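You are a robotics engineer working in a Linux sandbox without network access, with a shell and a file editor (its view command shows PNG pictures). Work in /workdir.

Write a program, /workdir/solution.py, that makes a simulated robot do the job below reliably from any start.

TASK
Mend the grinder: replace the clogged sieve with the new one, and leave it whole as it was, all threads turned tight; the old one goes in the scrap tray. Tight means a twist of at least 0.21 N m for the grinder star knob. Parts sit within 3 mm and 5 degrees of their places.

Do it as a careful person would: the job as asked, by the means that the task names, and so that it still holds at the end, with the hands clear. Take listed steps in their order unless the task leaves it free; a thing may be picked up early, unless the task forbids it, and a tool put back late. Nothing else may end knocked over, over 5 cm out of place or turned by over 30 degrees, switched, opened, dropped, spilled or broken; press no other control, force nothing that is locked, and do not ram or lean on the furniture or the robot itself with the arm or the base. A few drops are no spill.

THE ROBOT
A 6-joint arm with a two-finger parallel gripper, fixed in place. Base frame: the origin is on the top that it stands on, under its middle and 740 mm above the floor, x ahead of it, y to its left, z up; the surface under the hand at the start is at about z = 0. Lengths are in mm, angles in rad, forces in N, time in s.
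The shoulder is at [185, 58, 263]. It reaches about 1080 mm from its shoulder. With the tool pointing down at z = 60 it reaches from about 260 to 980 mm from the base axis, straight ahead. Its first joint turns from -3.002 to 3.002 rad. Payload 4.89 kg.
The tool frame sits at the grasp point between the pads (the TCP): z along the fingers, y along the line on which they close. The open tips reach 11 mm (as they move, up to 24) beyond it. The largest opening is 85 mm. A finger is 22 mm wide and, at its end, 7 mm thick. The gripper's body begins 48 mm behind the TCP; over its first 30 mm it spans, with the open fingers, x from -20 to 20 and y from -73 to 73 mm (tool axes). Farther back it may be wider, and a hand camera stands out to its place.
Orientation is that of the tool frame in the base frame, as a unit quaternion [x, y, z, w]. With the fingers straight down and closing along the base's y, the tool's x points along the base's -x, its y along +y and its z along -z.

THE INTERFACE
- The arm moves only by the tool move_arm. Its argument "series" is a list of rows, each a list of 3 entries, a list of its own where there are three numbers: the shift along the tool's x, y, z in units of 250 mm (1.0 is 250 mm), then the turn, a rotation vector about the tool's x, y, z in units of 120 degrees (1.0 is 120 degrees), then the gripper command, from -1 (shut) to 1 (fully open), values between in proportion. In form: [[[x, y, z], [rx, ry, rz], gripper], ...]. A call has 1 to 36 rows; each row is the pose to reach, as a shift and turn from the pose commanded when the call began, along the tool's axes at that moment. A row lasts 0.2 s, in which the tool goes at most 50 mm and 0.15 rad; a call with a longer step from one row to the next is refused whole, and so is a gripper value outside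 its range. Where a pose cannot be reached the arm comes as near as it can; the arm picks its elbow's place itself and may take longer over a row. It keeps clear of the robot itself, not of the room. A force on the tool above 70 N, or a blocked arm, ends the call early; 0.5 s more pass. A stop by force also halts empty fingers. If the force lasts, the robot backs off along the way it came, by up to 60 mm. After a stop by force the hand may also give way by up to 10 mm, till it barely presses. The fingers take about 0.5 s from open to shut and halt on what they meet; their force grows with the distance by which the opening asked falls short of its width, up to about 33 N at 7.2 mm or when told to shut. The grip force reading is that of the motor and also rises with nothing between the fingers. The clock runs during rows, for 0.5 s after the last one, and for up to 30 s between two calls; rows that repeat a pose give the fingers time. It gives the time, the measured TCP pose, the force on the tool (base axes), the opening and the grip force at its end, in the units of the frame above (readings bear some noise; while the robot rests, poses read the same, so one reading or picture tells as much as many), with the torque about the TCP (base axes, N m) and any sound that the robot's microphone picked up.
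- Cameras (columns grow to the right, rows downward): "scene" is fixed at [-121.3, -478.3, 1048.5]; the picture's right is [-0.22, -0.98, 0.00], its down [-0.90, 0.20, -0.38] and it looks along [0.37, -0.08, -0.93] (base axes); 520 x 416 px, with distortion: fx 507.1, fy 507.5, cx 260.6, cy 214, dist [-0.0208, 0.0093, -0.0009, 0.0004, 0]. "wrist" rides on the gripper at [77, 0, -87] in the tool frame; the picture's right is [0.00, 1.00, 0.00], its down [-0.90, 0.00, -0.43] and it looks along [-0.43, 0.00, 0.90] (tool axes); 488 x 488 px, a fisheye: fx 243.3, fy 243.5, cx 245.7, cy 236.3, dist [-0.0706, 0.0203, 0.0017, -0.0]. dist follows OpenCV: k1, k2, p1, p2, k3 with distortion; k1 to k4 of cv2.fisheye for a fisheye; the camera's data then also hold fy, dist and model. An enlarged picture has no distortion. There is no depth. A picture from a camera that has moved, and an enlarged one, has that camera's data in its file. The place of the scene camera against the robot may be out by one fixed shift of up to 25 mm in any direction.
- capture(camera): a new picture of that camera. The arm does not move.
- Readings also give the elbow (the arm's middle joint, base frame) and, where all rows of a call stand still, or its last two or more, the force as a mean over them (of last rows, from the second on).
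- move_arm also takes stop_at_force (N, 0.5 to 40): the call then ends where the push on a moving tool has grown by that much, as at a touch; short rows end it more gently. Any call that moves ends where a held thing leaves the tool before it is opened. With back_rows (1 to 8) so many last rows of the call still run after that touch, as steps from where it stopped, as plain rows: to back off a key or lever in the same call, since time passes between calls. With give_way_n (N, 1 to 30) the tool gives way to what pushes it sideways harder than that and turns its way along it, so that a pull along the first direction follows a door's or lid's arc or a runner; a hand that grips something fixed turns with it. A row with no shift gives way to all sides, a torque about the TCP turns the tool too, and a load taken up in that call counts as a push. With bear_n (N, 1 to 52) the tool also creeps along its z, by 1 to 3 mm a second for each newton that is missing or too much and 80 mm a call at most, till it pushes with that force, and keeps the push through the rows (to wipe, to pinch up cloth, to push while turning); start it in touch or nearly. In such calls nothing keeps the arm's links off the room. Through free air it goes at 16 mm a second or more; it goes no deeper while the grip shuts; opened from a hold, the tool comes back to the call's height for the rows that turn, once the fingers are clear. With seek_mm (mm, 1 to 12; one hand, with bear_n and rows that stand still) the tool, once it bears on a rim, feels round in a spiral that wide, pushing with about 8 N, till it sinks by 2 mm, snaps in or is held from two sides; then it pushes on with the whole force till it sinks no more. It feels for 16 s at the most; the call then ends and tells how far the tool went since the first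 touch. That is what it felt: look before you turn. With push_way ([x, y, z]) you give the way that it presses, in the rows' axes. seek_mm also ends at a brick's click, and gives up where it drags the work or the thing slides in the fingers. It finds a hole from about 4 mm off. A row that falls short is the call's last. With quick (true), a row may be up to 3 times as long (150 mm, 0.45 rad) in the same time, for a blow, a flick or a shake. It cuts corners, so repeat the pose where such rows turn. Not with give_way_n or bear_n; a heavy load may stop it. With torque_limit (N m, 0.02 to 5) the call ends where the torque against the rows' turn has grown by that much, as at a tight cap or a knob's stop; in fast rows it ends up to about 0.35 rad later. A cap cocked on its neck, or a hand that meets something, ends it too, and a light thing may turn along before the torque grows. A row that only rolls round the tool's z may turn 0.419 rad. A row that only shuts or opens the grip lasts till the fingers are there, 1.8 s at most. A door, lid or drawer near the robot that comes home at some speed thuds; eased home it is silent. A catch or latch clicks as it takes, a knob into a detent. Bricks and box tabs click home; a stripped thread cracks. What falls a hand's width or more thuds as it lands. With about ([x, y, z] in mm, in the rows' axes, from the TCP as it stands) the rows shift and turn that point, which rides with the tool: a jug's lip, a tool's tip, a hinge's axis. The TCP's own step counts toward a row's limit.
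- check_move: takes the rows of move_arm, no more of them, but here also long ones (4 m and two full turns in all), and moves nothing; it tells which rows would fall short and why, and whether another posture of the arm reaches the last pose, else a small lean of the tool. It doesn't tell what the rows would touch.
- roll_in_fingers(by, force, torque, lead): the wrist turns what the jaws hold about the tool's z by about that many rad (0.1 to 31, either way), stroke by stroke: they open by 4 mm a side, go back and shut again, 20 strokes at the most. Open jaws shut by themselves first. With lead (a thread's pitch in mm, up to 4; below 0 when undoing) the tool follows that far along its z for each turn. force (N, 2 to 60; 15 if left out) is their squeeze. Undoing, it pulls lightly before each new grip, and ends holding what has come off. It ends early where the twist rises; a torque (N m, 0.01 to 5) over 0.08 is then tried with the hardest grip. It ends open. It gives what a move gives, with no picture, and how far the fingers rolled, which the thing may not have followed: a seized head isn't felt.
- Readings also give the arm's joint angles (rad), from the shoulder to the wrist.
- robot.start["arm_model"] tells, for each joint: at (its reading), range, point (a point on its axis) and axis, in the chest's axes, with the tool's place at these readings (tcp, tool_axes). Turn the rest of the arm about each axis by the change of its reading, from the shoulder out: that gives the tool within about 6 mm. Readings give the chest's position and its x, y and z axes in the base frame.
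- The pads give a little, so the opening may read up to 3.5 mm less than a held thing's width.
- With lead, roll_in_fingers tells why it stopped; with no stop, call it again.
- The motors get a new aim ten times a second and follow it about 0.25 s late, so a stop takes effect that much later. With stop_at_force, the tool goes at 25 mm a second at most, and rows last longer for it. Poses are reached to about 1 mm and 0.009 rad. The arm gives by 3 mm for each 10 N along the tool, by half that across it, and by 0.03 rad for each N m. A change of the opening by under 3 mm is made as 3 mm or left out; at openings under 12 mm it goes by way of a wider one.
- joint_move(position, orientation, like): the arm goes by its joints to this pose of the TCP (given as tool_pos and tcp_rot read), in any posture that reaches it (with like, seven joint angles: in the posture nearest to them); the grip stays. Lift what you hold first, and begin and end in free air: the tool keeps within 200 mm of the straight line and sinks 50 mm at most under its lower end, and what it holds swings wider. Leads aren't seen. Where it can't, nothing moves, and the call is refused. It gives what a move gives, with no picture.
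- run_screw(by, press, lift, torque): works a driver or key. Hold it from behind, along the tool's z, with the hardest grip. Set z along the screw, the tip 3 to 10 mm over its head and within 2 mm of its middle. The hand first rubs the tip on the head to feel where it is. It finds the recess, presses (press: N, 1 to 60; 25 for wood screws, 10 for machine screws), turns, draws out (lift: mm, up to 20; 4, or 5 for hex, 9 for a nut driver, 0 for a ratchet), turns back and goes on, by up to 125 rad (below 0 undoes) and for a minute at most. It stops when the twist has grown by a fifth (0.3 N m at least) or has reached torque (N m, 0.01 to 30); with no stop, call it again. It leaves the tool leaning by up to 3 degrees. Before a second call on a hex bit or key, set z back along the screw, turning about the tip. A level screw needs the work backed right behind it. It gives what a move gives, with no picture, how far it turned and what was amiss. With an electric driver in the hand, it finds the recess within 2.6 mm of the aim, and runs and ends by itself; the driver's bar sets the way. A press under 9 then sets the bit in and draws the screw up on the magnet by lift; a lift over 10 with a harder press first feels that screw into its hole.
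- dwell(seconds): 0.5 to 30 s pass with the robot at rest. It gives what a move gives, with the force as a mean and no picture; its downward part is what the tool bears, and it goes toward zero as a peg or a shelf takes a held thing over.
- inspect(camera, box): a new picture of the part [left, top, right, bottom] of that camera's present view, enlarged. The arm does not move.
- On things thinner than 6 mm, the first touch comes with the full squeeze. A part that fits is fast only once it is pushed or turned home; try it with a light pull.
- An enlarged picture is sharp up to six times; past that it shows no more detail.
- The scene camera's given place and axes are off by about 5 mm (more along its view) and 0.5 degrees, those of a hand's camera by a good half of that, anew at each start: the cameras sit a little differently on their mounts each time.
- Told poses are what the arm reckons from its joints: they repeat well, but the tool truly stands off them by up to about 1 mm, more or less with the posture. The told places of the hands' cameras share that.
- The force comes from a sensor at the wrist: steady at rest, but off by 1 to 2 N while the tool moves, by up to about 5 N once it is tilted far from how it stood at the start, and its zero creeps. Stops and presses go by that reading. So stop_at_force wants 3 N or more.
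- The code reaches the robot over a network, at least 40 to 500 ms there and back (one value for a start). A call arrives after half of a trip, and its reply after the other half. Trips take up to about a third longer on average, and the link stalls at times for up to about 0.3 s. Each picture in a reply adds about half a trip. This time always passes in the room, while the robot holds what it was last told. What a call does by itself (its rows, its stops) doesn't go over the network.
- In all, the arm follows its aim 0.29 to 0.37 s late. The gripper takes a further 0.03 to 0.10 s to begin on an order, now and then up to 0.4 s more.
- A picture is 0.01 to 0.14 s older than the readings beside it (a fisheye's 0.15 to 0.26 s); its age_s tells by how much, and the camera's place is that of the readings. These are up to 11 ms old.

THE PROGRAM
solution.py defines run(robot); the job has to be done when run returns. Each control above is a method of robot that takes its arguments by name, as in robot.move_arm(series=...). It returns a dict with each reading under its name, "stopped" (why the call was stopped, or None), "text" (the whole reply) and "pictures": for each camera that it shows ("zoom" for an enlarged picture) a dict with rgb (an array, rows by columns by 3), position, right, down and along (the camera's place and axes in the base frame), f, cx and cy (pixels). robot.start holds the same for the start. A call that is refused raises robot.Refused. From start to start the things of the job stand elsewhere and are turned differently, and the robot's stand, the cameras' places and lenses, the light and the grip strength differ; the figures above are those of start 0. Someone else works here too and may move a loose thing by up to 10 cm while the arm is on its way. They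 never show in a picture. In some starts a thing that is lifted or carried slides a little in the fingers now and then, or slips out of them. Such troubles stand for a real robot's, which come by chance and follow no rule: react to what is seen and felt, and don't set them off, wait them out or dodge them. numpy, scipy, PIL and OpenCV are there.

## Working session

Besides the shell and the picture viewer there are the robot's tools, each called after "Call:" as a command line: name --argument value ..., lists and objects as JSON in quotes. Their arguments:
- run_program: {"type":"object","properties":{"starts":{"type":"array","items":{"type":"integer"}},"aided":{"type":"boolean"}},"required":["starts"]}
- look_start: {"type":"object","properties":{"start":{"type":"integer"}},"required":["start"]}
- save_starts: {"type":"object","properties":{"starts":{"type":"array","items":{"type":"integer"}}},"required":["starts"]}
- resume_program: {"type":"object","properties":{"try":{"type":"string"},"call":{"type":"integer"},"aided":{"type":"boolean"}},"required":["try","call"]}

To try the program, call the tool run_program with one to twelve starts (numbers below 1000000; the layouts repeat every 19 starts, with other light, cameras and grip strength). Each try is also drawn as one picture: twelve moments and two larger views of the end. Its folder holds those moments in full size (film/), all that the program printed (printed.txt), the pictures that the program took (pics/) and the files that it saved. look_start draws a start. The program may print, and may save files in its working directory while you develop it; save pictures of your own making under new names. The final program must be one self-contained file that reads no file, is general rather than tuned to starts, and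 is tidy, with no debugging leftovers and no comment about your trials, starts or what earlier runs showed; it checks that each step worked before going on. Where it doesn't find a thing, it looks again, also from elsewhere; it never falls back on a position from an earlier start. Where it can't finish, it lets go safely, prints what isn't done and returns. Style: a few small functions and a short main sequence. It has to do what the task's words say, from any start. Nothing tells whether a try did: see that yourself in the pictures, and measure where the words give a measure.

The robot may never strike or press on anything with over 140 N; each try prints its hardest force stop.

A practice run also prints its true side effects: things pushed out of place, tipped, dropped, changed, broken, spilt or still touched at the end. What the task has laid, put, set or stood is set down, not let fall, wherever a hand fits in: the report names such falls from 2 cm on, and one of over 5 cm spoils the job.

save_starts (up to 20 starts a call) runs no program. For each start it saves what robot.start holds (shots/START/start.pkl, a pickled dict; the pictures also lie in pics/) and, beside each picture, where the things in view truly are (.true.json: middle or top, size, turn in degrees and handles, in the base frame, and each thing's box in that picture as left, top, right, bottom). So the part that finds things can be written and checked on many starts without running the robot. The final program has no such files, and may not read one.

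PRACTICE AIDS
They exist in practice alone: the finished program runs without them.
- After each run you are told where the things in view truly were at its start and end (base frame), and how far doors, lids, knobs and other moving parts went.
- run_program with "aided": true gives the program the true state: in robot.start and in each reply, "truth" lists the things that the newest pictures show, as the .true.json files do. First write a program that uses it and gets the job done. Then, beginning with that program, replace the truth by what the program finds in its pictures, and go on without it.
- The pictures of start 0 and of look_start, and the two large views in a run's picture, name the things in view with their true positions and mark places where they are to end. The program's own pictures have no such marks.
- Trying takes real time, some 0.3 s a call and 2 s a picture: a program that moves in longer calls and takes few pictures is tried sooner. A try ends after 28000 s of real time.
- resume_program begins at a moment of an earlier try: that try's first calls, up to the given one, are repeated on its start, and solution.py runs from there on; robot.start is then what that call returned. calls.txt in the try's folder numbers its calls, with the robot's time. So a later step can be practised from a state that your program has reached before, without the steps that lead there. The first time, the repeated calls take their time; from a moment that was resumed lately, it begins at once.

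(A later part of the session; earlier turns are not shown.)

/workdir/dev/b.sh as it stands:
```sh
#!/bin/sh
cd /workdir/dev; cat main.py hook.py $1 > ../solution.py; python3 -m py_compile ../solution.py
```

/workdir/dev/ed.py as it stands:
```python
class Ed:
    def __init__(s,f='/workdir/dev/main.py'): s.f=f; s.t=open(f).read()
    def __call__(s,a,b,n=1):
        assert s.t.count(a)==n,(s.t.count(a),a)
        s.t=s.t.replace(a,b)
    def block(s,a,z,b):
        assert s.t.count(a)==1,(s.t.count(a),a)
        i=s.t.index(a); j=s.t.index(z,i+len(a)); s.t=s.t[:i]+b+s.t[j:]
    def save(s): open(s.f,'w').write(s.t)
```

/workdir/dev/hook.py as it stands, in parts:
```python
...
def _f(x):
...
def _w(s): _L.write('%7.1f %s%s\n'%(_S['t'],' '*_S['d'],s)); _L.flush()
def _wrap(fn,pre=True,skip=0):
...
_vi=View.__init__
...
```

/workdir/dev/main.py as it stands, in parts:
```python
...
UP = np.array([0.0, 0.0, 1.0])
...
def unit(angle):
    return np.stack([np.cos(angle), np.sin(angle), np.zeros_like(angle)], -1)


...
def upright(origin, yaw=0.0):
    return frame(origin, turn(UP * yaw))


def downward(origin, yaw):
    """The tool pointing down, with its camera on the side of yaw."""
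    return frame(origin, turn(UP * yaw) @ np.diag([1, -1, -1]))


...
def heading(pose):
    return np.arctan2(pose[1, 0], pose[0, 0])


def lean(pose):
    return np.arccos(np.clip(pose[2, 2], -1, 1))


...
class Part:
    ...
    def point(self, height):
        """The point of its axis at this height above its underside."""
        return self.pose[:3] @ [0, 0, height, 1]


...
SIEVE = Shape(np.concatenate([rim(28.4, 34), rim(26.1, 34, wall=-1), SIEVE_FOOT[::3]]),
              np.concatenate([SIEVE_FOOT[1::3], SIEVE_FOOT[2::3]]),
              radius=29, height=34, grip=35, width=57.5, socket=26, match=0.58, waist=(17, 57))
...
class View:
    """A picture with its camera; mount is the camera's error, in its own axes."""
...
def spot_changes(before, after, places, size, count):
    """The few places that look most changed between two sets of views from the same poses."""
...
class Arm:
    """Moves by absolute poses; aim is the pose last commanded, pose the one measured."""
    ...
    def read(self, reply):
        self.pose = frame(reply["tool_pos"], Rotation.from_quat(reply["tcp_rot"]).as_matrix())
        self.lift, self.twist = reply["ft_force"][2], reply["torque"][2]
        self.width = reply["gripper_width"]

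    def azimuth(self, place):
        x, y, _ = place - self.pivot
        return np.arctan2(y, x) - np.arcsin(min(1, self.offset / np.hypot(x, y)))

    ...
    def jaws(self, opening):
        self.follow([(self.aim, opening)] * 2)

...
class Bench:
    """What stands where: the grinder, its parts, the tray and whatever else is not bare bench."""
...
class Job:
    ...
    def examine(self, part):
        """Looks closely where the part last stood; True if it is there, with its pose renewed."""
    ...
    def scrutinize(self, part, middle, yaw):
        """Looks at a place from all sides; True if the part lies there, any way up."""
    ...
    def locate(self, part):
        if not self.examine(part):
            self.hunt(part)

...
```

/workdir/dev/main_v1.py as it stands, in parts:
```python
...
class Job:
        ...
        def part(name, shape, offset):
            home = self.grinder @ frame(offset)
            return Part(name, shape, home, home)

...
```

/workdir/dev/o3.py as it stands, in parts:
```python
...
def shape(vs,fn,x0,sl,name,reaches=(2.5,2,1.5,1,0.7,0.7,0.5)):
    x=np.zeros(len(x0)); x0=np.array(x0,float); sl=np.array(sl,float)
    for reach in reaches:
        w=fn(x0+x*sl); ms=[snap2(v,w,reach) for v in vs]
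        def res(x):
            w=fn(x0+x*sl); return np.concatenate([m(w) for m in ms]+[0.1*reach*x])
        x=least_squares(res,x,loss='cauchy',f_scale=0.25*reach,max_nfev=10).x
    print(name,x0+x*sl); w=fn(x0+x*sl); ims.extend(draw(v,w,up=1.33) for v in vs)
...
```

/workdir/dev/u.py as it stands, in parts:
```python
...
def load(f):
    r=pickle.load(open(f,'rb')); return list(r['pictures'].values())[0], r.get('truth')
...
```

```bash
cd /workdir/dev; python3 - <<'EOF'
from ed import Ed
e=Ed()
e('''        self.before = []                # the survey from before the last part was picked up
''','')
e('''        self.held, self.hold, self.before = part, np.linalg.inv(arm.pose) @ part.pose, self.bench.views
''','''        self.held, self.hold, part.before = part, np.linalg.inv(arm.pose) @ part.pose, self.bench.views
''')
e('''    yaw: float = 0.0            # how the hand best stands to it
''','''    yaw: float = 0.0            # how the hand best stands to it
    before: list = None         # the survey from before it was picked up, till it stands again
''')
e('''        self.arm.jaws(part.shape.width + gap)
        self.held = None
''','''        self.arm.jaws(part.shape.width + gap)
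        self.held = part.before = None
''')
e('''        part.pose = pose if lean(pose) > 0.1 else upright(pose[:3, 3], heading(pose))
        return lean(pose) > 0.1 or self.examine(part)
''','''        if shape is SIEVE and pose[:3, 2] @ (UP - 0.3 * unit(self.arm.azimuth(middle))) < 0:
            pose = pose @ downward(UP * shape.height, 0)
        part.pose = pose if lean(pose) > 0.1 else upright(pose[:3, 3], heading(pose))
        if self.examine(part):
            part.before = None
        return lean(pose) > 0.1 or part.before is None
''')
e('''        leads = spot_changes(self.before, bench.views, places + half, shape.radius, 3) if self.before else []
        for middle in leads + [part.point(half[2])] * bool(leads):
            if self.scrutinize(part, middle, heading(last)):
                return
''','''        if part.before:
            leads = spot_changes(part.before, bench.views, places + half, shape.radius, 3)
            if any(self.scrutinize(part, middle, heading(last)) for middle in (*leads, part.point(half[2]))):
                return
''')
e('''    def locate(self, part):
        if not self.examine(part):''','''    def locate(self, part):
        if part.before or not self.examine(part):''')
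e.save()
h=Ed('/workdir/dev/hook.py')
h("'look_round','lookouts')","'look_round','lookouts','has_swing_room')")
h("for _n in ('refine','calibrate','spot_tray','search'): globals()[_n]=_wrap(globals()[_n],False)",
"""_q={'q':0}
def _quiet(fn):
    def g(*a,**k):
        _q['q']+=1; t=_tm.process_time()
        try: r=fn(*a,**k)
        finally: _q['q']-=1
        if not _q['q']: _w('= %s %s -> %s (%.0fs)'%(fn.__name__,_f(a[0]),_f(r),_tm.process_time()-t))
        return r
    return g
for _n in ('refine','calibrate','spot_tray','search','spot_lying','spot_changes','spot_grinder'): globals()[_n]=_quiet(globals()[_n])
_rp=Job.repeat
def _repeat(s,step,part):
    b,a=s.bench,s.arm; _S['step']=_S.get('step',-1)+1
    if _S['step']<_S.get('skip',0): return
    if b.views and 'skip' not in _S:
        s.robot.dwell(seconds=0.5)
        _pk.dump(dict(step=_S['step'],b={k:getattr(b,k) for k in('grinder','axis','tray','places','bare')},views=[v.camera for v in b.views],parts=[(p.home,p.pose,p.yaw) for p in b.parts],
          a={k:getattr(a,k) for k in('aim','opening','pivot','offset','lens_pose','mount')},lens=a.lens.camera),open('state%d.pkl'%_S['calls'],'wb'))
        _w('STATE %d step %d %s %s'%(_S['calls'],_S['step'],step.__name__,part.name))
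    return _rp(s,step,part)
Job.repeat=_repeat
def _restore(path):
    d=_pk.load(open(path,'rb')); _S['skip']=d['step']
    def init(s,robot):
        s.robot=robot; s.held=s.hold=None; a=s.arm=Arm.__new__(Arm); a.robot=robot; a.read(robot.dwell(seconds=0.5)); vars(a).update(d['a']); a.lens=View(d['lens'])
        b=s.bench=Bench(); vars(b).update(d['b']); b.views=[View(c,a.mount) for c in d['views']]
        for p,(p.home,p.pose,p.yaw) in zip(b.parts,d['parts']): pass
    Job.__init__=init""")
h("""    _vi(s,picture,mount); _S['n']+=1""","""    _vi(s,picture,mount)
    if _q['q']: return
    _S['n']+=1""")
h.save()
EOF
sed -i 's/for p,(p.home,p.pose,p.yaw) in zip(b.parts,d\[.parts.\]): pass/for p,x in zip(b.parts,d["parts"]): p.home,p.pose,p.yaw=x/' hook.py
./b.sh inj.py
```

```text
(no output)
```

Call:
run_program --starts '[0,2,5,7,8,11,13,14,15,17]' --aided true

```text
start 0: the program ran to its end; ended at 1369 s after 665 calls; force stops 0; side effects: none; picture: runs/021_start0/film.png
truly, at the start (base frame, mm): new sieve middle [400.0, -652.0, 17.0], turned 114.0 degrees; feed throat middle [253.0, -610.0, 124.0], turned -90.0 degrees; grinder cover middle [268.0, -610.0, 128.0], turned -90.0 degrees; grinder star knob middle [323.0, -610.0, 101.0], turned -90.0 degrees; grinder star knob middle [218.0, -549.0, 101.0], turned -90.0 degrees; grinder star knob middle [218.0, -671.0, 101.0], turned -90.0 degrees; scrap tray top [248.0, -870.0, 4.0], turned -90.0 degrees; leaflet middle [474.0, -296.0, 133.0], turned -97.0 degrees
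truly, at the end (base frame, mm): new sieve middle [400.0, -652.0, 17.0], turned 114.0 degrees; feed throat middle [253.0, -610.0, 124.0], turned -90.0 degrees; grinder cover middle [268.0, -610.0, 128.0], turned -90.0 degrees; grinder star knob middle [424.0, -578.0, 11.0], turned -50.0 degrees; grinder star knob middle [203.0, -470.0, 11.0], turned -9.0 degrees; grinder star knob middle [-17.0, -702.0, 11.0], turned 36.0 degrees; scrap tray top [248.0, -870.0, 4.0], turned -90.0 degrees; scrap tray middle [248.0, -870.0, 14.0], turned -90.0 degrees
DROP star knob 3 at [62, -39, 140] -> [([60, -36, 107], 0)]
1334 #663 hunt the cover was not found
Stopped because the cover was not found. Not done: take off the cover; take off the feed throat; scrap the clogged sieve; fit the new sieve; fit the feed throat; fit the cover; fasten the star knob 1; fasten the star knob 2; fasten the star knob 3
end 1368.8 calls 665 real 770

start 2: the program ran to its end; ended at 1131 s after 455 calls; force stops 0; side effects: none; picture: runs/021_start2/film.png
truly, at the start (base frame, mm): new sieve middle [481.0, 88.0, 17.0], turned -158.0 degrees; feed throat middle [610.0, 153.0, 124.0], turned 0.0 degrees; grinder cover middle [610.0, 168.0, 128.0], turned 0.0 degrees; grinder star knob middle [610.0, 223.0, 101.0], turned 0.0 degrees; grinder star knob middle [549.0, 118.0, 101.0], turned 0.0 degrees; grinder star knob middle [671.0, 118.0, 101.0], turned 0.0 degrees; scrap tray top [870.0, 148.0, 4.0], turned 0.0 degrees; leaflet middle [353.0, 369.0, 133.0], turned -1.0 degrees
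truly, at the end (base frame, mm): new sieve middle [481.0, 88.0, 17.0], turned -158.0 degrees; feed throat middle [610.0, 153.0, 124.0], turned -1.0 degrees; grinder cover middle [611.0, 167.0, 128.0], turned 0.0 degrees; grinder star knob middle [628.0, 343.0, 11.0], turned -6.0 degrees; grinder star knob middle [440.0, 152.0, 11.0], turned 35.0 degrees; grinder star knob middle [668.0, 293.0, 11.0], turned -75.0 degrees; scrap tray top [870.0, 148.0, 4.0], turned 0.0 degrees; leaflet middle [355.0, 412.0, 133.0], turned 8.0 degrees
DROP cover at [0, 0, 105] -> [([1, 15, 128], 0)]
1126 #453 hunt the cover was not found
Stopped because the cover was not found. Not done: take off the cover; take off the feed throat; scrap the clogged sieve; fit the new sieve; fit the feed throat; fit the cover; fasten the star knob 1; fasten the star knob 2; fasten the star knob 3
end 1130.5 calls 455 real 687

start 5: the program ran to its end; ended at 1086 s after 451 calls; force stops 0; side effects: none; picture: runs/021_start5/film.png
truly, at the start (base frame, mm): new sieve middle [292.0, -298.0, 17.0], turned -119.0 degrees; feed throat middle [253.0, -610.0, 124.0], turned -90.0 degrees; grinder cover middle [268.0, -610.0, 128.0], turned -90.0 degrees; grinder star knob middle [323.0, -610.0, 101.0], turned -90.0 degrees; grinder star knob middle [218.0, -549.0, 101.0], turned -90.0 degrees; grinder star knob middle [218.0, -671.0, 101.0], turned -90.0 degrees; scrap tray top [248.0, -870.0, 4.0], turned -90.0 degrees; leaflet middle [513.0, -439.0, 133.0], turned -90.0 degrees
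truly, at the end (base frame, mm): new sieve middle [292.0, -298.0, 17.0], turned -119.0 degrees; feed throat middle [103.0, -519.0, 14.0], turned -70.0 degrees; grinder cover middle [438.0, -777.0, 46.0], turned -90.0 degrees; grinder star knob middle [324.0, -470.0, 11.0], turned 26.0 degrees; grinder star knob middle [203.0, -469.0, 11.0], turned -92.0 degrees; grinder star knob middle [82.0, -698.0, 11.0], turned -178.0 degrees; clogged sieve middle [254.0, -610.0, 99.0], turned -90.0 degrees; scrap tray top [248.0, -870.0, 4.0], turned -90.0 degrees; scrap tray middle [248.0, -870.0, 14.0], turned -90.0 degrees
930 #369 aim_at_tray a pose is out of reach
961 #385 aim_at_tray a pose is out of reach
992 #401 aim_at_tray a pose is out of reach
1022 #417 aim_at_tray a pose is out of reach
1052 #433 aim_at_tray a pose is out of reach
1082 #449 aim_at_tray a pose is out of reach
Stopped because a pose is out of reach. Not done: scrap the clogged sieve; fit the new sieve; fit the feed throat; fit the cover; fasten the star knob 1; fasten the star knob 2; fasten the star knob 3
end 1085.5 calls 451 real 459

start 7: the program ran to its end; ended at 1018 s after 370 calls; force stops 0; side effects: none; picture: runs/021_start7/film.png
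truly, at the start (base frame, mm): new sieve middle [385.0, -624.0, 17.0], turned 53.0 degrees; feed throat middle [203.0, -560.0, 124.0], turned -90.0 degrees; grinder cover middle [218.0, -560.0, 128.0], turned -90.0 degrees; grinder star knob middle [273.0, -560.0, 101.0], turned -90.0 degrees; grinder star knob middle [168.0, -499.0, 101.0], turned -90.0 degrees; grinder star knob middle [168.0, -621.0, 101.0], turned -90.0 degrees; scrap tray top [198.0, -820.0, 4.0], turned -90.0 degrees
truly, at the end (base frame, mm): new sieve middle [385.0, -624.0, 17.0], turned 53.0 degrees; feed throat middle [203.0, -560.0, 124.0], turned -90.0 degrees; grinder cover middle [218.0, -560.0, 128.0], turned -90.0 degrees; grinder star knob middle [434.0, -557.0, 11.0], turned -78.0 degrees; grinder star knob middle [153.0, -420.0, 11.0], turned -149.0 degrees; grinder star knob middle [253.0, -700.0, 11.0], turned 95.0 degrees; scrap tray top [198.0, -820.0, 4.0], turned -90.0 degrees
982 #368 hunt the cover was not found
Stopped because the cover was not found. Not done: take off the cover; take off the feed throat; scrap the clogged sieve; fit the new sieve; fit the feed throat; fit the cover; fasten the star knob 1; fasten the star knob 2; fasten the star knob 3
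end 1017.8 calls 370 real 601

start 8: the program ran to its end; ended at 1246 s after 554 calls; force stops 0; side effects: none; picture: runs/021_start8/film.png
truly, at the start (base frame, mm): new sieve middle [279.0, -405.0, 17.0], turned 109.0 degrees; feed throat middle [253.0, -610.0, 124.0], turned -90.0 degrees; grinder cover middle [268.0, -610.0, 128.0], turned -90.0 degrees; grinder star knob middle [323.0, -610.0, 101.0], turned -90.0 degrees; grinder star knob middle [218.0, -549.0, 101.0], turned -90.0 degrees; grinder star knob middle [218.0, -671.0, 101.0], turned -90.0 degrees; scrap tray top [248.0, -870.0, 4.0], turned -90.0 degrees; leaflet middle [542.0, -397.0, 133.0], turned -89.0 degrees
truly, at the end (base frame, mm): new sieve middle [279.0, -405.0, 17.0], turned 109.0 degrees; feed throat middle [343.0, -771.0, 14.0], turned -90.0 degrees; grinder cover middle [48.0, -615.0, 46.0], turned -91.0 degrees; grinder star knob middle [423.0, -680.0, 11.0], turned -103.0 degrees; grinder star knob middle [202.0, -470.0, 11.0], turned -6.0 degrees; grinder star knob middle [142.0, -471.0, 11.0], turned -70.0 degrees; clogged sieve middle [252.0, -611.0, 99.0], turned -90.0 degrees; scrap tray top [248.0, -870.0, 4.0], turned -90.0 degrees; scrap tray middle [248.0, -870.0, 14.0], turned -90.0 degrees
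895 #374 carry stopped in row 23: the held thing left the tool; the command
1080 #472 aim_at_tray a pose is out of reach
1113 #488 aim_at_tray a pose is out of reach
1145 #504 aim_at_tray a pose is out of reach
1178 #520 aim_at_tray a pose is out of reach
1210 #536 aim_at_tray a pose is out of reach
1243 #552 aim_at_tray a pose is out of reach
Stopped because a pose is out of reach. Not done: scrap the clogged sieve; fit the new sieve; fit the feed throat; fit the cover; fasten the star knob 1; fasten the star knob 2; fasten the star knob 3
end 1245.9 calls 554 real 512

start 11: the program ran to its end; ended at 699 s after 355 calls; force stops 0; side effects: none; picture: runs/021_start11/film.png
truly, at the start (base frame, mm): new sieve middle [394.0, -642.0, 17.0], turned 118.0 degrees; grinder cover middle [218.0, -560.0, 128.0], turned -90.0 degrees; grinder star knob middle [273.0, -560.0, 101.0], turned -90.0 degrees; grinder star knob middle [168.0, -499.0, 101.0], turned -90.0 degrees; grinder star knob middle [168.0, -621.0, 101.0], turned -90.0 degrees; scrap tray top [198.0, -820.0, 4.0], turned -90.0 degrees; leaflet middle [430.0, -226.0, 133.0], turned -78.0 degrees
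truly, at the end (base frame, mm): new sieve middle [394.0, -642.0, 17.0], turned 118.0 degrees; feed throat middle [203.0, -560.0, 124.0], turned -90.0 degrees; grinder cover middle [218.0, -560.0, 128.0], turned -90.0 degrees; grinder star knob middle [273.0, -560.0, 101.0], turned -90.0 degrees; grinder star knob middle [221.0, -361.0, 13.0], turned 2.0 degrees; grinder star knob middle [168.0, -621.0, 101.0], turned -90.0 degrees; scrap tray top [198.0, -820.0, 4.0], turned -90.0 degrees; leaflet middle [430.0, -226.0, 133.0], turned -78.0 degrees
DROP star knob 1 at [-99, -42, 104] -> [([-199, 18, 13], 50)]
352 #151 tip the star knob 1 is out of reach
438 #201 tip the star knob 1 is out of reach
521 #253 tip the star knob 1 is out of reach
604 #303 tip the star knob 1 is out of reach
687 #353 tip the star knob 1 is out of reach
Stopped because the star knob 1 is out of reach. Not done: take off the star knob 1; take off the star knob 2; take off the star knob 3; take off the cover; take off the feed throat; scrap the clogged sieve; fit the new sieve; fit the feed throat; fit the cover; fasten the star knob 1; fasten the star knob 2; fasten the star knob 3
end 698.5 calls 355 real 327

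start 13: the program ran to its end; ended at 986 s after 459 calls; force stops 0; side effects: none; picture: runs/021_start13/film.png
truly, at the start (base frame, mm): new sieve middle [438.0, -609.0, 17.0], turned -25.0 degrees; feed throat middle [203.0, -560.0, 124.0], turned -90.0 degrees; grinder cover middle [218.0, -560.0, 128.0], turned -90.0 degrees; grinder star knob middle [273.0, -560.0, 101.0], turned -90.0 degrees; grinder star knob middle [168.0, -499.0, 101.0], turned -90.0 degrees; grinder star knob middle [168.0, -621.0, 101.0], turned -90.0 degrees; scrap tray top [198.0, -820.0, 4.0], turned -90.0 degrees; test strip box middle [528.0, 320.0, 50.0], turned -83.0 degrees; leaflet middle [341.0, -244.0, 133.0], turned -102.0 degrees
truly, at the end (base frame, mm): new sieve middle [438.0, -609.0, 17.0], turned -25.0 degrees; feed throat middle [203.0, -560.0, 124.0], turned -90.0 degrees; grinder cover middle [218.0, -560.0, 128.0], turned -90.0 degrees; grinder star knob middle [154.0, -701.0, 11.0], turned -175.0 degrees; grinder star knob middle [123.0, -421.0, 11.0], turned -74.0 degrees; grinder star knob middle [286.0, -638.0, 81.0], turned -180.0 degrees; scrap tray top [198.0, -820.0, 4.0], turned -90.0 degrees
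DROP star knob 3 at [74, 92, 90] -> [([74, 75, 83], 50)]
978 #457 hunt the star knob 3 was not found
Stopped because the star knob 3 was not found. Not done: take off the star knob 3; take off the cover; take off the feed throat; scrap the clogged sieve; fit the new sieve; fit the feed throat; fit the cover; fasten the star knob 1; fasten the star knob 2; fasten the star knob 3
end 985.4 calls 459 real 468

start 14: the program ran to its end; ended at 1736 s after 791 calls; force stops 0; side effects: none; picture: runs/021_start14/film.png
truly, at the start (base frame, mm): new sieve middle [506.0, -494.0, 17.0], turned 96.0 degrees; feed throat middle [540.0, -252.0, 124.0], turned -45.0 degrees; grinder cover middle [550.0, -242.0, 128.0], turned -45.0 degrees; grinder star knob middle [589.0, -203.0, 101.0], turned -45.0 degrees; grinder star knob middle [472.0, -234.0, 101.0], turned -45.0 degrees; grinder star knob middle [558.0, -320.0, 101.0], turned -45.0 degrees; scrap tray top [720.0, -440.0, 4.0], turned -45.0 degrees; leaflet middle [512.0, 117.0, 133.0], turned -39.0 degrees
truly, at the end (base frame, mm): new sieve middle [539.0, -252.0, 99.0], turned 95.0 degrees; feed throat middle [538.0, -252.0, 124.0], turned -47.0 degrees; grinder cover middle [347.0, -466.0, 35.0], turned -54.0 degrees; grinder star knob middle [688.0, -133.0, 11.0], turned -87.0 degrees; grinder star knob middle [401.0, -193.0, 11.0], turned 7.0 degrees; grinder star knob middle [676.0, -203.0, 11.0], turned -115.0 degrees; clogged sieve middle [719.0, -441.0, 21.0], turned -45.0 degrees; scrap tray top [720.0, -440.0, 4.0], turned -45.0 degrees; scrap tray middle [720.0, -440.0, 14.0], turned -45.0 degrees
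DROP cover at [3, -111, 136] -> [([15, -286, 35], 116)]
1421 #599 tip the cover is not in the fingers
1495 #649 tip the cover is out of reach
1571 #696 tip the cover is out of reach
1647 #742 tip the cover is out of reach
1721 #789 tip the cover is out of reach
Stopped because the cover is out of reach. Not done: fit the cover; fasten the star knob 1; fasten the star knob 2; fasten the star knob 3
end 1736.1 calls 791 real 677

start 15: the program ran to its end; ended at 1526 s after 704 calls; force stops 0; side effects: none; picture: runs/021_start15/film.png
truly, at the start (base frame, mm): new sieve middle [809.0, -212.0, 17.0], turned -12.0 degrees; grinder cover middle [590.0, -268.0, 128.0], turned -180.0 degrees; grinder star knob middle [590.0, -323.0, 101.0], turned -180.0 degrees; grinder star knob middle [651.0, -218.0, 101.0], turned -180.0 degrees; grinder star knob middle [529.0, -218.0, 101.0], turned -180.0 degrees; scrap tray top [330.0, -248.0, 4.0], turned -180.0 degrees; scrap tray middle [330.0, -248.0, 14.0], turned -180.0 degrees
truly, at the end (base frame, mm): grinder cover middle [590.0, -267.0, 128.0], turned 180.0 degrees; grinder star knob middle [620.0, -452.0, 11.0], turned -178.0 degrees; grinder star knob middle [716.0, -83.0, 11.0], turned 43.0 degrees; grinder star knob middle [449.0, -201.0, 11.0], turned -78.0 degrees; clogged sieve middle [329.0, -245.0, 21.0], turned 180.0 degrees; scrap tray top [330.0, -248.0, 4.0], turned -180.0 degrees; scrap tray middle [330.0, -248.0, 14.0], turned -180.0 degrees
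1331 #586 pick the star knob 1 is not in the fingers
1518 #702 hunt the star knob 1 was not found
Stopped because the star knob 1 was not found. Not done: fasten the star knob 1; fasten the star knob 2; fasten the star knob 3
end 1526.0 calls 704 real 617

start 17: the program ran to its end; ended at 844 s after 397 calls; force stops 0; side effects: none; picture: runs/021_start17/film.png
truly, at the start (base frame, mm): new sieve middle [839.0, -120.0, 17.0], turned 130.0 degrees; feed throat middle [590.0, -253.0, 124.0], turned -180.0 degrees; grinder cover middle [590.0, -268.0, 128.0], turned -180.0 degrees; grinder star knob middle [590.0, -323.0, 101.0], turned -180.0 degrees; grinder star knob middle [651.0, -218.0, 101.0], turned -180.0 degrees; grinder star knob middle [529.0, -218.0, 101.0], turned -180.0 degrees; scrap tray top [330.0, -248.0, 4.0], turned -180.0 degrees
truly, at the end (base frame, mm): new sieve middle [839.0, -120.0, 17.0], turned 130.0 degrees; feed throat middle [590.0, -253.0, 124.0], turned -180.0 degrees; grinder cover middle [590.0, -268.0, 128.0], turned 180.0 degrees; grinder star knob middle [590.0, -323.0, 101.0], turned -180.0 degrees; grinder star knob middle [651.0, -218.0, 107.0], turned -167.0 degrees; grinder star knob middle [529.0, -218.0, 101.0], turned -180.0 degrees; scrap tray top [352.0, -261.0, 4.0], turned 180.0 degrees; scrap tray middle [352.0, -261.0, 14.0], turned 180.0 degrees
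DROP star knob 1 at [-57, -49, 116] -> [([-61, -34, 107], 0)]
550 #248 pick the star knob 1 is not in the fingers
607 #280 tip the star knob 1 is out of reach
686 #318 tip the fingers met something above the star knob 1
762 #357 tip the fingers met something above the star knob 1
839 #395 tip the fingers met something above the star knob 1
Stopped because the fingers met something above the star knob 1. Not done: take off the star knob 1; take off the star knob 2; take off the star knob 3; take off the cover; take off the feed throat; scrap the clogged sieve; fit the new sieve; fit the feed throat; fit the cover; fasten the star knob 1; fasten the star knob 2; fasten the star knob 3
end 843.6 calls 397 real 349
```

```bash
cd /workdir/runs; echo S0; grep -A4 -m1 "> take_off  cover" 021_start0/log.txt | cut -c1-150; echo S2; grep -A22 "DROP" 021_start2/log.txt | grep -v "view\|survey" | cut -c1-190; echo S13; grep -A60 "DROP" 021_start13/log.txt | grep "spot_\|scrut" | cut -c1-190|head -14; echo S15;  grep -A90 "not in the fingers" 021_start15/log.txt | grep "spot_\|scrut\|search\|refine\|examine" | cut -c1-220 | head -16; echo S17; grep -A400 "DROP" 021_start17/log.txt | grep "spot_l\|scrut\|refine\|examine\|pick" | cut -c1-160 | head -14
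```

```text
S0
 1097.2 > take_off  cover@<253.9 -610.6 82.0 y-90.1 l0.0>
 1097.2  > locate  cover@<253.9 -610.6 82.0 y-90.1 l0.0>
 1097.2   > examine  cover@<253.9 -610.6 82.0 y-90.1 l0.0>
 1097.2   = examine  -> False
 1097.2   > hunt  cover@<253.9 -610.6 82.0 y-90.1 l0.0>
S2
  818.1   #355 DROP cover at [0, 0, 105] -> [([1, 15, 128], 0)]
  818.1  ! pick Mishap: test drop
  818.1 ! take_off Mishap: test drop
  818.1 > recover 
  820.0  #356 move  p[608.9, 153.9, 198.9] F[-2.1, 1.7, 10.2] T0.06 w7.2  
  823.0  #357 move {'stop_at_force': 20} p[609.1, 153.2, 245.0] F[0.1, -0.3, -0.3] T-0.02 w7.2  
  824.8  #358 move  p[609.0, 153.2, 244.9] F[0.1, -0.1, -0.4] T-0.02 w85.2  
  824.8 > take_off  cover@<609.4 153.4 82.0 y0.0 l0.0>
  824.8  > locate  cover@<609.4 153.4 82.0 y0.0 l0.0>
  824.8   > hunt  cover@<609.4 153.4 82.0 y0.0 l0.0>
  844.4     = spot_tray v44 -> <865.4 149.4 0.0 y180.0 l0.0> (0s)
  844.4     = spot_tray v45 -> <862.4 147.4 0.0 y180.0 l0.0> (0s)
  844.4     = spot_tray v46 -> <865.4 150.4 0.0 y180.0 l0.0> (0s)
  844.4    = spot_changes [v40 v41 v42] -> [[285.45, 315.393, 46.5] [573.45, 564.393, 46.5] [450.45, 306.393, 46.5]] (0s)
  844.4    > scrutinize  cover@<609.4 153.4 82.0 y0.0 l0.0> [285.45, 315.393, 46.5] 0.00
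  844.4    = scrutinize  -> False
  844.4    > scrutinize  cover@<609.4 153.4 82.0 y0.0 l0.0> [573.45, 564.393, 46.5] 0.00
  844.4    = scrutinize  -> False
  844.4    > scrutinize  cover@<609.4 153.4 82.0 y0.0 l0.0> [450.45, 306.393, 46.5] 0.00
S13
  793.7     = spot_tray v40 -> <196.6 -816.5 0.0 y90.0 l0.0> (0s)
  793.7     = spot_tray v39 -> <195.6 -812.5 0.0 y90.0 l0.0> (0s)
  793.7     = spot_tray v38 -> <197.6 -816.5 0.0 y90.0 l0.0> (0s)
  793.7    = spot_changes [v36 v35 v34] -> [[169.604, -623.543, 103.5] [283.604, -638.543, 80.5] [310.604, -656.543, 10.5]] (0s)
  793.7    > scrutinize  star knob 3@<294.3 -635.0 0.0 y52.1 l0.0> [169.604, -623.543, 103.5] 0.91
  809.1     = spot_lying [v41 v42] -> [0.30 <174.0 -625.7 133.3 y-15.6 l98.0>] (6s)
  809.1    = scrutinize  -> False
  809.1    > scrutinize  star knob 3@<294.3 -635.0 0.0 y52.1 l0.0> [283.604, -638.543, 80.5] 0.91
  829.5     = spot_lying [v43 v44] -> [0.77 <286.0 -638.0 70.0 y54.1 l0.1>] (6s)
  829.5    = scrutinize  -> False
  829.5    > scrutinize  star knob 3@<286.0 -638.0 70.0 y54.1 l0.0> [310.604, -656.543, 10.5] 0.91
  851.2     = spot_lying [v45 v46] -> [0.20 <319.9 -647.8 21.2 y59.6 l94.8>] (3s)
  851.2    = scrutinize  -> False
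  851.2    > scrutinize  star knob 3@<286.0 -638.0 70.0 y54.1 l0.0> [294.344, -634.975, 10.5] 0.91
S15
 1360.5    = spot_tray v85 -> <336.9 -249.0 0.0 y180.0 l0.0> (0s)
 1360.5    = spot_tray v84 -> <334.9 -248.0 0.0 y0.0 l0.0> (0s)
 1360.5    = spot_tray v83 -> <337.9 -247.0 0.0 y180.0 l0.0> (0s)
 1360.5    > examine  star knob 1@<620.8 -112.6 0.8 y-155.5 l0.0>
 1370.6     = search [v86] -> [[0.03 <624.0 -123.8 0.8 y-173.5 l0.0>]] (0s)
 1370.6     = refine [v86] -> [0.01 <624.5 -123.6 0.9 y-174.2 l0.0>] (0s)
 1370.6    = examine  -> False
 1393.3      = spot_tray v89 -> <335.9 -249.0 0.0 y0.0 l0.0> (0s)
 1393.3      = spot_tray v88 -> <334.9 -248.0 0.0 y0.0 l0.0> (0s)
 1393.3      = spot_tray v87 -> <337.9 -247.0 0.0 y180.0 l0.0> (0s)
 1393.3     = search [v89 v88 v87] -> [[0.71 <716.9 -84.0 0.0 y-155.5 l0.0>] [0.46 <707.9 -96.0 0.0 y168.5 l0.0>] [0.32 <800.9 -333.0 0.0 y-173.5 l0.0>]] (3s)
 1393.3     > examine  star knob 1@<716.9 -84.0 0.0 y-155.5 l0.0>
 1393.3     = examine  -> False
 1393.3     > examine  star knob 1@<707.9 -96.0 0.0 y168.5 l0.0>
 1393.3     = examine  -> False
 1393.3     > examine  star knob 1@<800.9 -333.0 0.0 y-173.5 l0.0>
S17
  360.1    > scrutinize  star knob 1@<646.6 -203.5 0.0 y146.7 l0.0> [796.742, -672.18, 10.5] 2.56
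  360.1    = scrutinize  -> False
  360.1    > scrutinize  star knob 1@<646.6 -203.5 0.0 y146.7 l0.0> [766.742, -660.18, 10.5] 2.56
  360.1    = scrutinize  -> False
  360.1    > scrutinize  star knob 1@<646.6 -203.5 0.0 y146.7 l0.0> [703.742, -657.18, 10.5] 2.56
  360.1    = scrutinize  -> False
  360.1    > scrutinize  star knob 1@<646.6 -203.5 0.0 y146.7 l0.0> [646.596, -203.474, 10.5] 2.56
  379.0     = spot_lying [v26 v27] -> [0.59 <650.5 -217.1 96.2 y138.6 l0.4>] (6s)
  379.0     > examine  star knob 1@<650.5 -217.1 96.2 y138.6 l0.0>
  379.0     = examine  -> False
  379.0    = scrutinize  -> False
  379.0    > examine  star knob 1@<652.7 -216.2 93.0 y128.7 l0.0>
  379.0    = examine  -> False
  379.0    > examine  star knob 1@<811.7 -141.2 0.0 y128.7 l0.0>
```

```bash
cd /workdir/runs; echo S11; grep -A40 "DROP" 021_start11/log.txt | grep -v "view\|survey" | cut -c1-190 | head -22; echo S14; grep -A70 "DROP" 021_start14/log.txt | grep -v "view\|survey" | cut -c1-190 | head -30; grep STATE 021_start14/log.txt 021_start0/log.txt | cut -c1-80
```

```text
S11
  297.9    #112 DROP star knob 1 at [-99, -42, 104] -> [([-199, 18, 13], 50)]
  297.9   ! carry Mishap: test drop
  297.9  ! set_down Mishap: test drop
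  297.9 ! take_off Mishap: test drop
  297.9 > recover 
  300.0  #113 move  p[159.5, -459.2, 134.2] F[0.2, -0.1, 0.2] T0.00 w7.6  
  303.2  #114 move {'stop_at_force': 20} p[159.6, -458.2, 183.9] F[0.8, 0.7, 0.1] T-0.03 w7.6  
  304.9  #115 move  p[159.8, -458.4, 184.5] F[1.2, 0.1, 0.1] T-0.03 w85.3  
  304.9 > take_off  star knob 1@<160.2 -459.8 0.0 y-103.5 l0.0>
  304.9  > locate  star knob 1@<160.2 -459.8 0.0 y-103.5 l0.0>
  304.9   > hunt  star knob 1@<160.2 -459.8 0.0 y-103.5 l0.0>
  327.7     = spot_tray v20 -> <195.9 -815.4 0.0 y90.0 l0.0> (0s)
  327.7     = spot_tray v21 -> <194.9 -813.4 0.0 y90.0 l0.0> (0s)
  327.7     = spot_tray v22 -> <196.9 -815.4 0.0 y90.0 l0.0> (0s)
  327.7    = spot_changes [v16 v17 v18] -> [[225.946, -364.399, 10.5] [168.946, -499.399, 120.5] [237.946, -394.399, 10.5]] (0s)
  327.7    > scrutinize  star knob 1@<160.2 -459.8 0.0 y-103.5 l0.0> [225.946, -364.399, 10.5] -1.81
  352.7     = spot_lying [v23 v24 v25] -> [0.83 <213.5 -356.7 6.6 y-126.9 l49.9>] (5s)
  352.7     > examine  star knob 1@<213.5 -356.7 6.6 y-126.9 l49.9>
  352.7     = examine  -> False
  352.7    = scrutinize  -> True
  352.7  > stand_up  star knob 1@<213.5 -356.7 6.6 y-126.9 l49.9>
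  352.7   > tip  star knob 1@<213.5 -356.7 6.6 y-126.9 l49.9>
S14
 1319.4    #546 DROP cover at [3, -111, 136] -> [([15, -286, 35], 116)]
 1319.4   ! carry Mishap: test drop
 1319.4  ! insert Mishap: test drop
 1319.4 ! fit Mishap: test drop
 1319.4 > recover 
 1321.9  #547 move  p[462.7, -334.1, 226.5] F[0.5, -0.5, -0.3] T0.02 w8.4  
 1325.2  #548 move {'stop_at_force': 20} p[462.5, -333.9, 276.5] F[1.4, 0.0, -0.2] T0.03 w8.4  
 1327.2  #549 move  p[462.5, -333.9, 276.4] F[1.3, -0.2, 0.0] T0.02 w85.3  
 1327.2 > fit  cover@<462.3 -334.2 0.0 y-45.1 l0.0>
 1350.5   = spot_tray v77 -> <718.3 -438.7 0.0 y135.0 l0.0> (0s)
 1350.5   = spot_tray v78 -> <714.8 -437.2 0.0 y135.0 l0.0> (0s)
 1350.5   = spot_tray v79 -> <717.8 -437.2 0.0 y135.0 l0.0> (0s)
 1350.5  > locate  cover@<462.3 -334.2 0.0 y-45.1 l0.0>
 1350.5   > hunt  cover@<462.3 -334.2 0.0 y-45.1 l0.0>
 1372.4     = spot_tray v82 -> <718.3 -438.7 0.0 y135.0 l0.0> (0s)
 1372.4     = spot_tray v81 -> <714.8 -437.2 0.0 y135.0 l0.0> (0s)
 1372.4     = spot_tray v80 -> <717.3 -437.7 0.0 y135.0 l0.0> (0s)
 1372.4    = spot_changes [v73 v74 v75] -> [[364.806, -436.23, 46.5] [262.806, -565.23, 46.5] [490.806, -331.23, 156.5]] (0s)
 1372.4    > scrutinize  cover@<462.3 -334.2 0.0 y-45.1 l0.0> [364.806, -436.23, 46.5] -0.79
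 1372.4    = scrutinize  -> False
 1372.4    > scrutinize  cover@<462.3 -334.2 0.0 y-45.1 l0.0> [262.806, -565.23, 46.5] -0.79
 1372.4    = scrutinize  -> False
 1372.4    > scrutinize  cover@<462.3 -334.2 0.0 y-45.1 l0.0> [490.806, -331.23, 156.5] -0.79
 1390.7     = spot_lying [v83 v84] -> [0.36 <514.3 -320.6 204.0 y-48.3 l139.3>] (6s)
 1390.7     > examine  cover@<514.3 -320.6 204.0 y-48.3 l139.3>
 1390.7     = examine  -> False
 1390.7    = scrutinize  -> True
 1390.7  > stand_up  cover@<514.3 -320.6 204.0 y-48.3 l139.3>
 1390.7   > tip  cover@<514.3 -320.6 204.0 y-48.3 l139.3>
 1390.7    > toppled_grip  cover@<514.3 -320.6 204.0 y-48.3 l139.3>
021_start14/log.txt:   91.2 STATE 49 step 2 take_off star knob 1
021_start14/log.txt:  310.6 STATE 113 step 3 take_off star knob 2
021_start14/log.txt:  558.2 STATE 194 step 4 take_off star knob 3
021_start14/log.txt:  827.3 STATE 290 step 5 take_off cover
021_start14/log.txt:  905.4 STATE 330 step 6 take_off feed throat
021_start14/log.txt:  988.9 STATE 377 step 7 scrap clogged sieve
021_start14/log.txt: 1104.3 STATE 434 step 8 fit new sieve
021_start14/log.txt: 1182.7 STATE 475 step 9 fit feed throat
021_start14/log.txt: 1256.4 STATE 514 step 10 fit cover
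021_start0/log.txt:  124.7 STATE 83 step 2 take_off star knob 1
021_start0/log.txt:  325.2 STATE 142 step 3 take_off star knob 2
021_start0/log.txt:  582.6 STATE 235 step 4 take_off star knob 3
021_start0/log.txt: 1097.2 STATE 568 step 5 take_off cover
```

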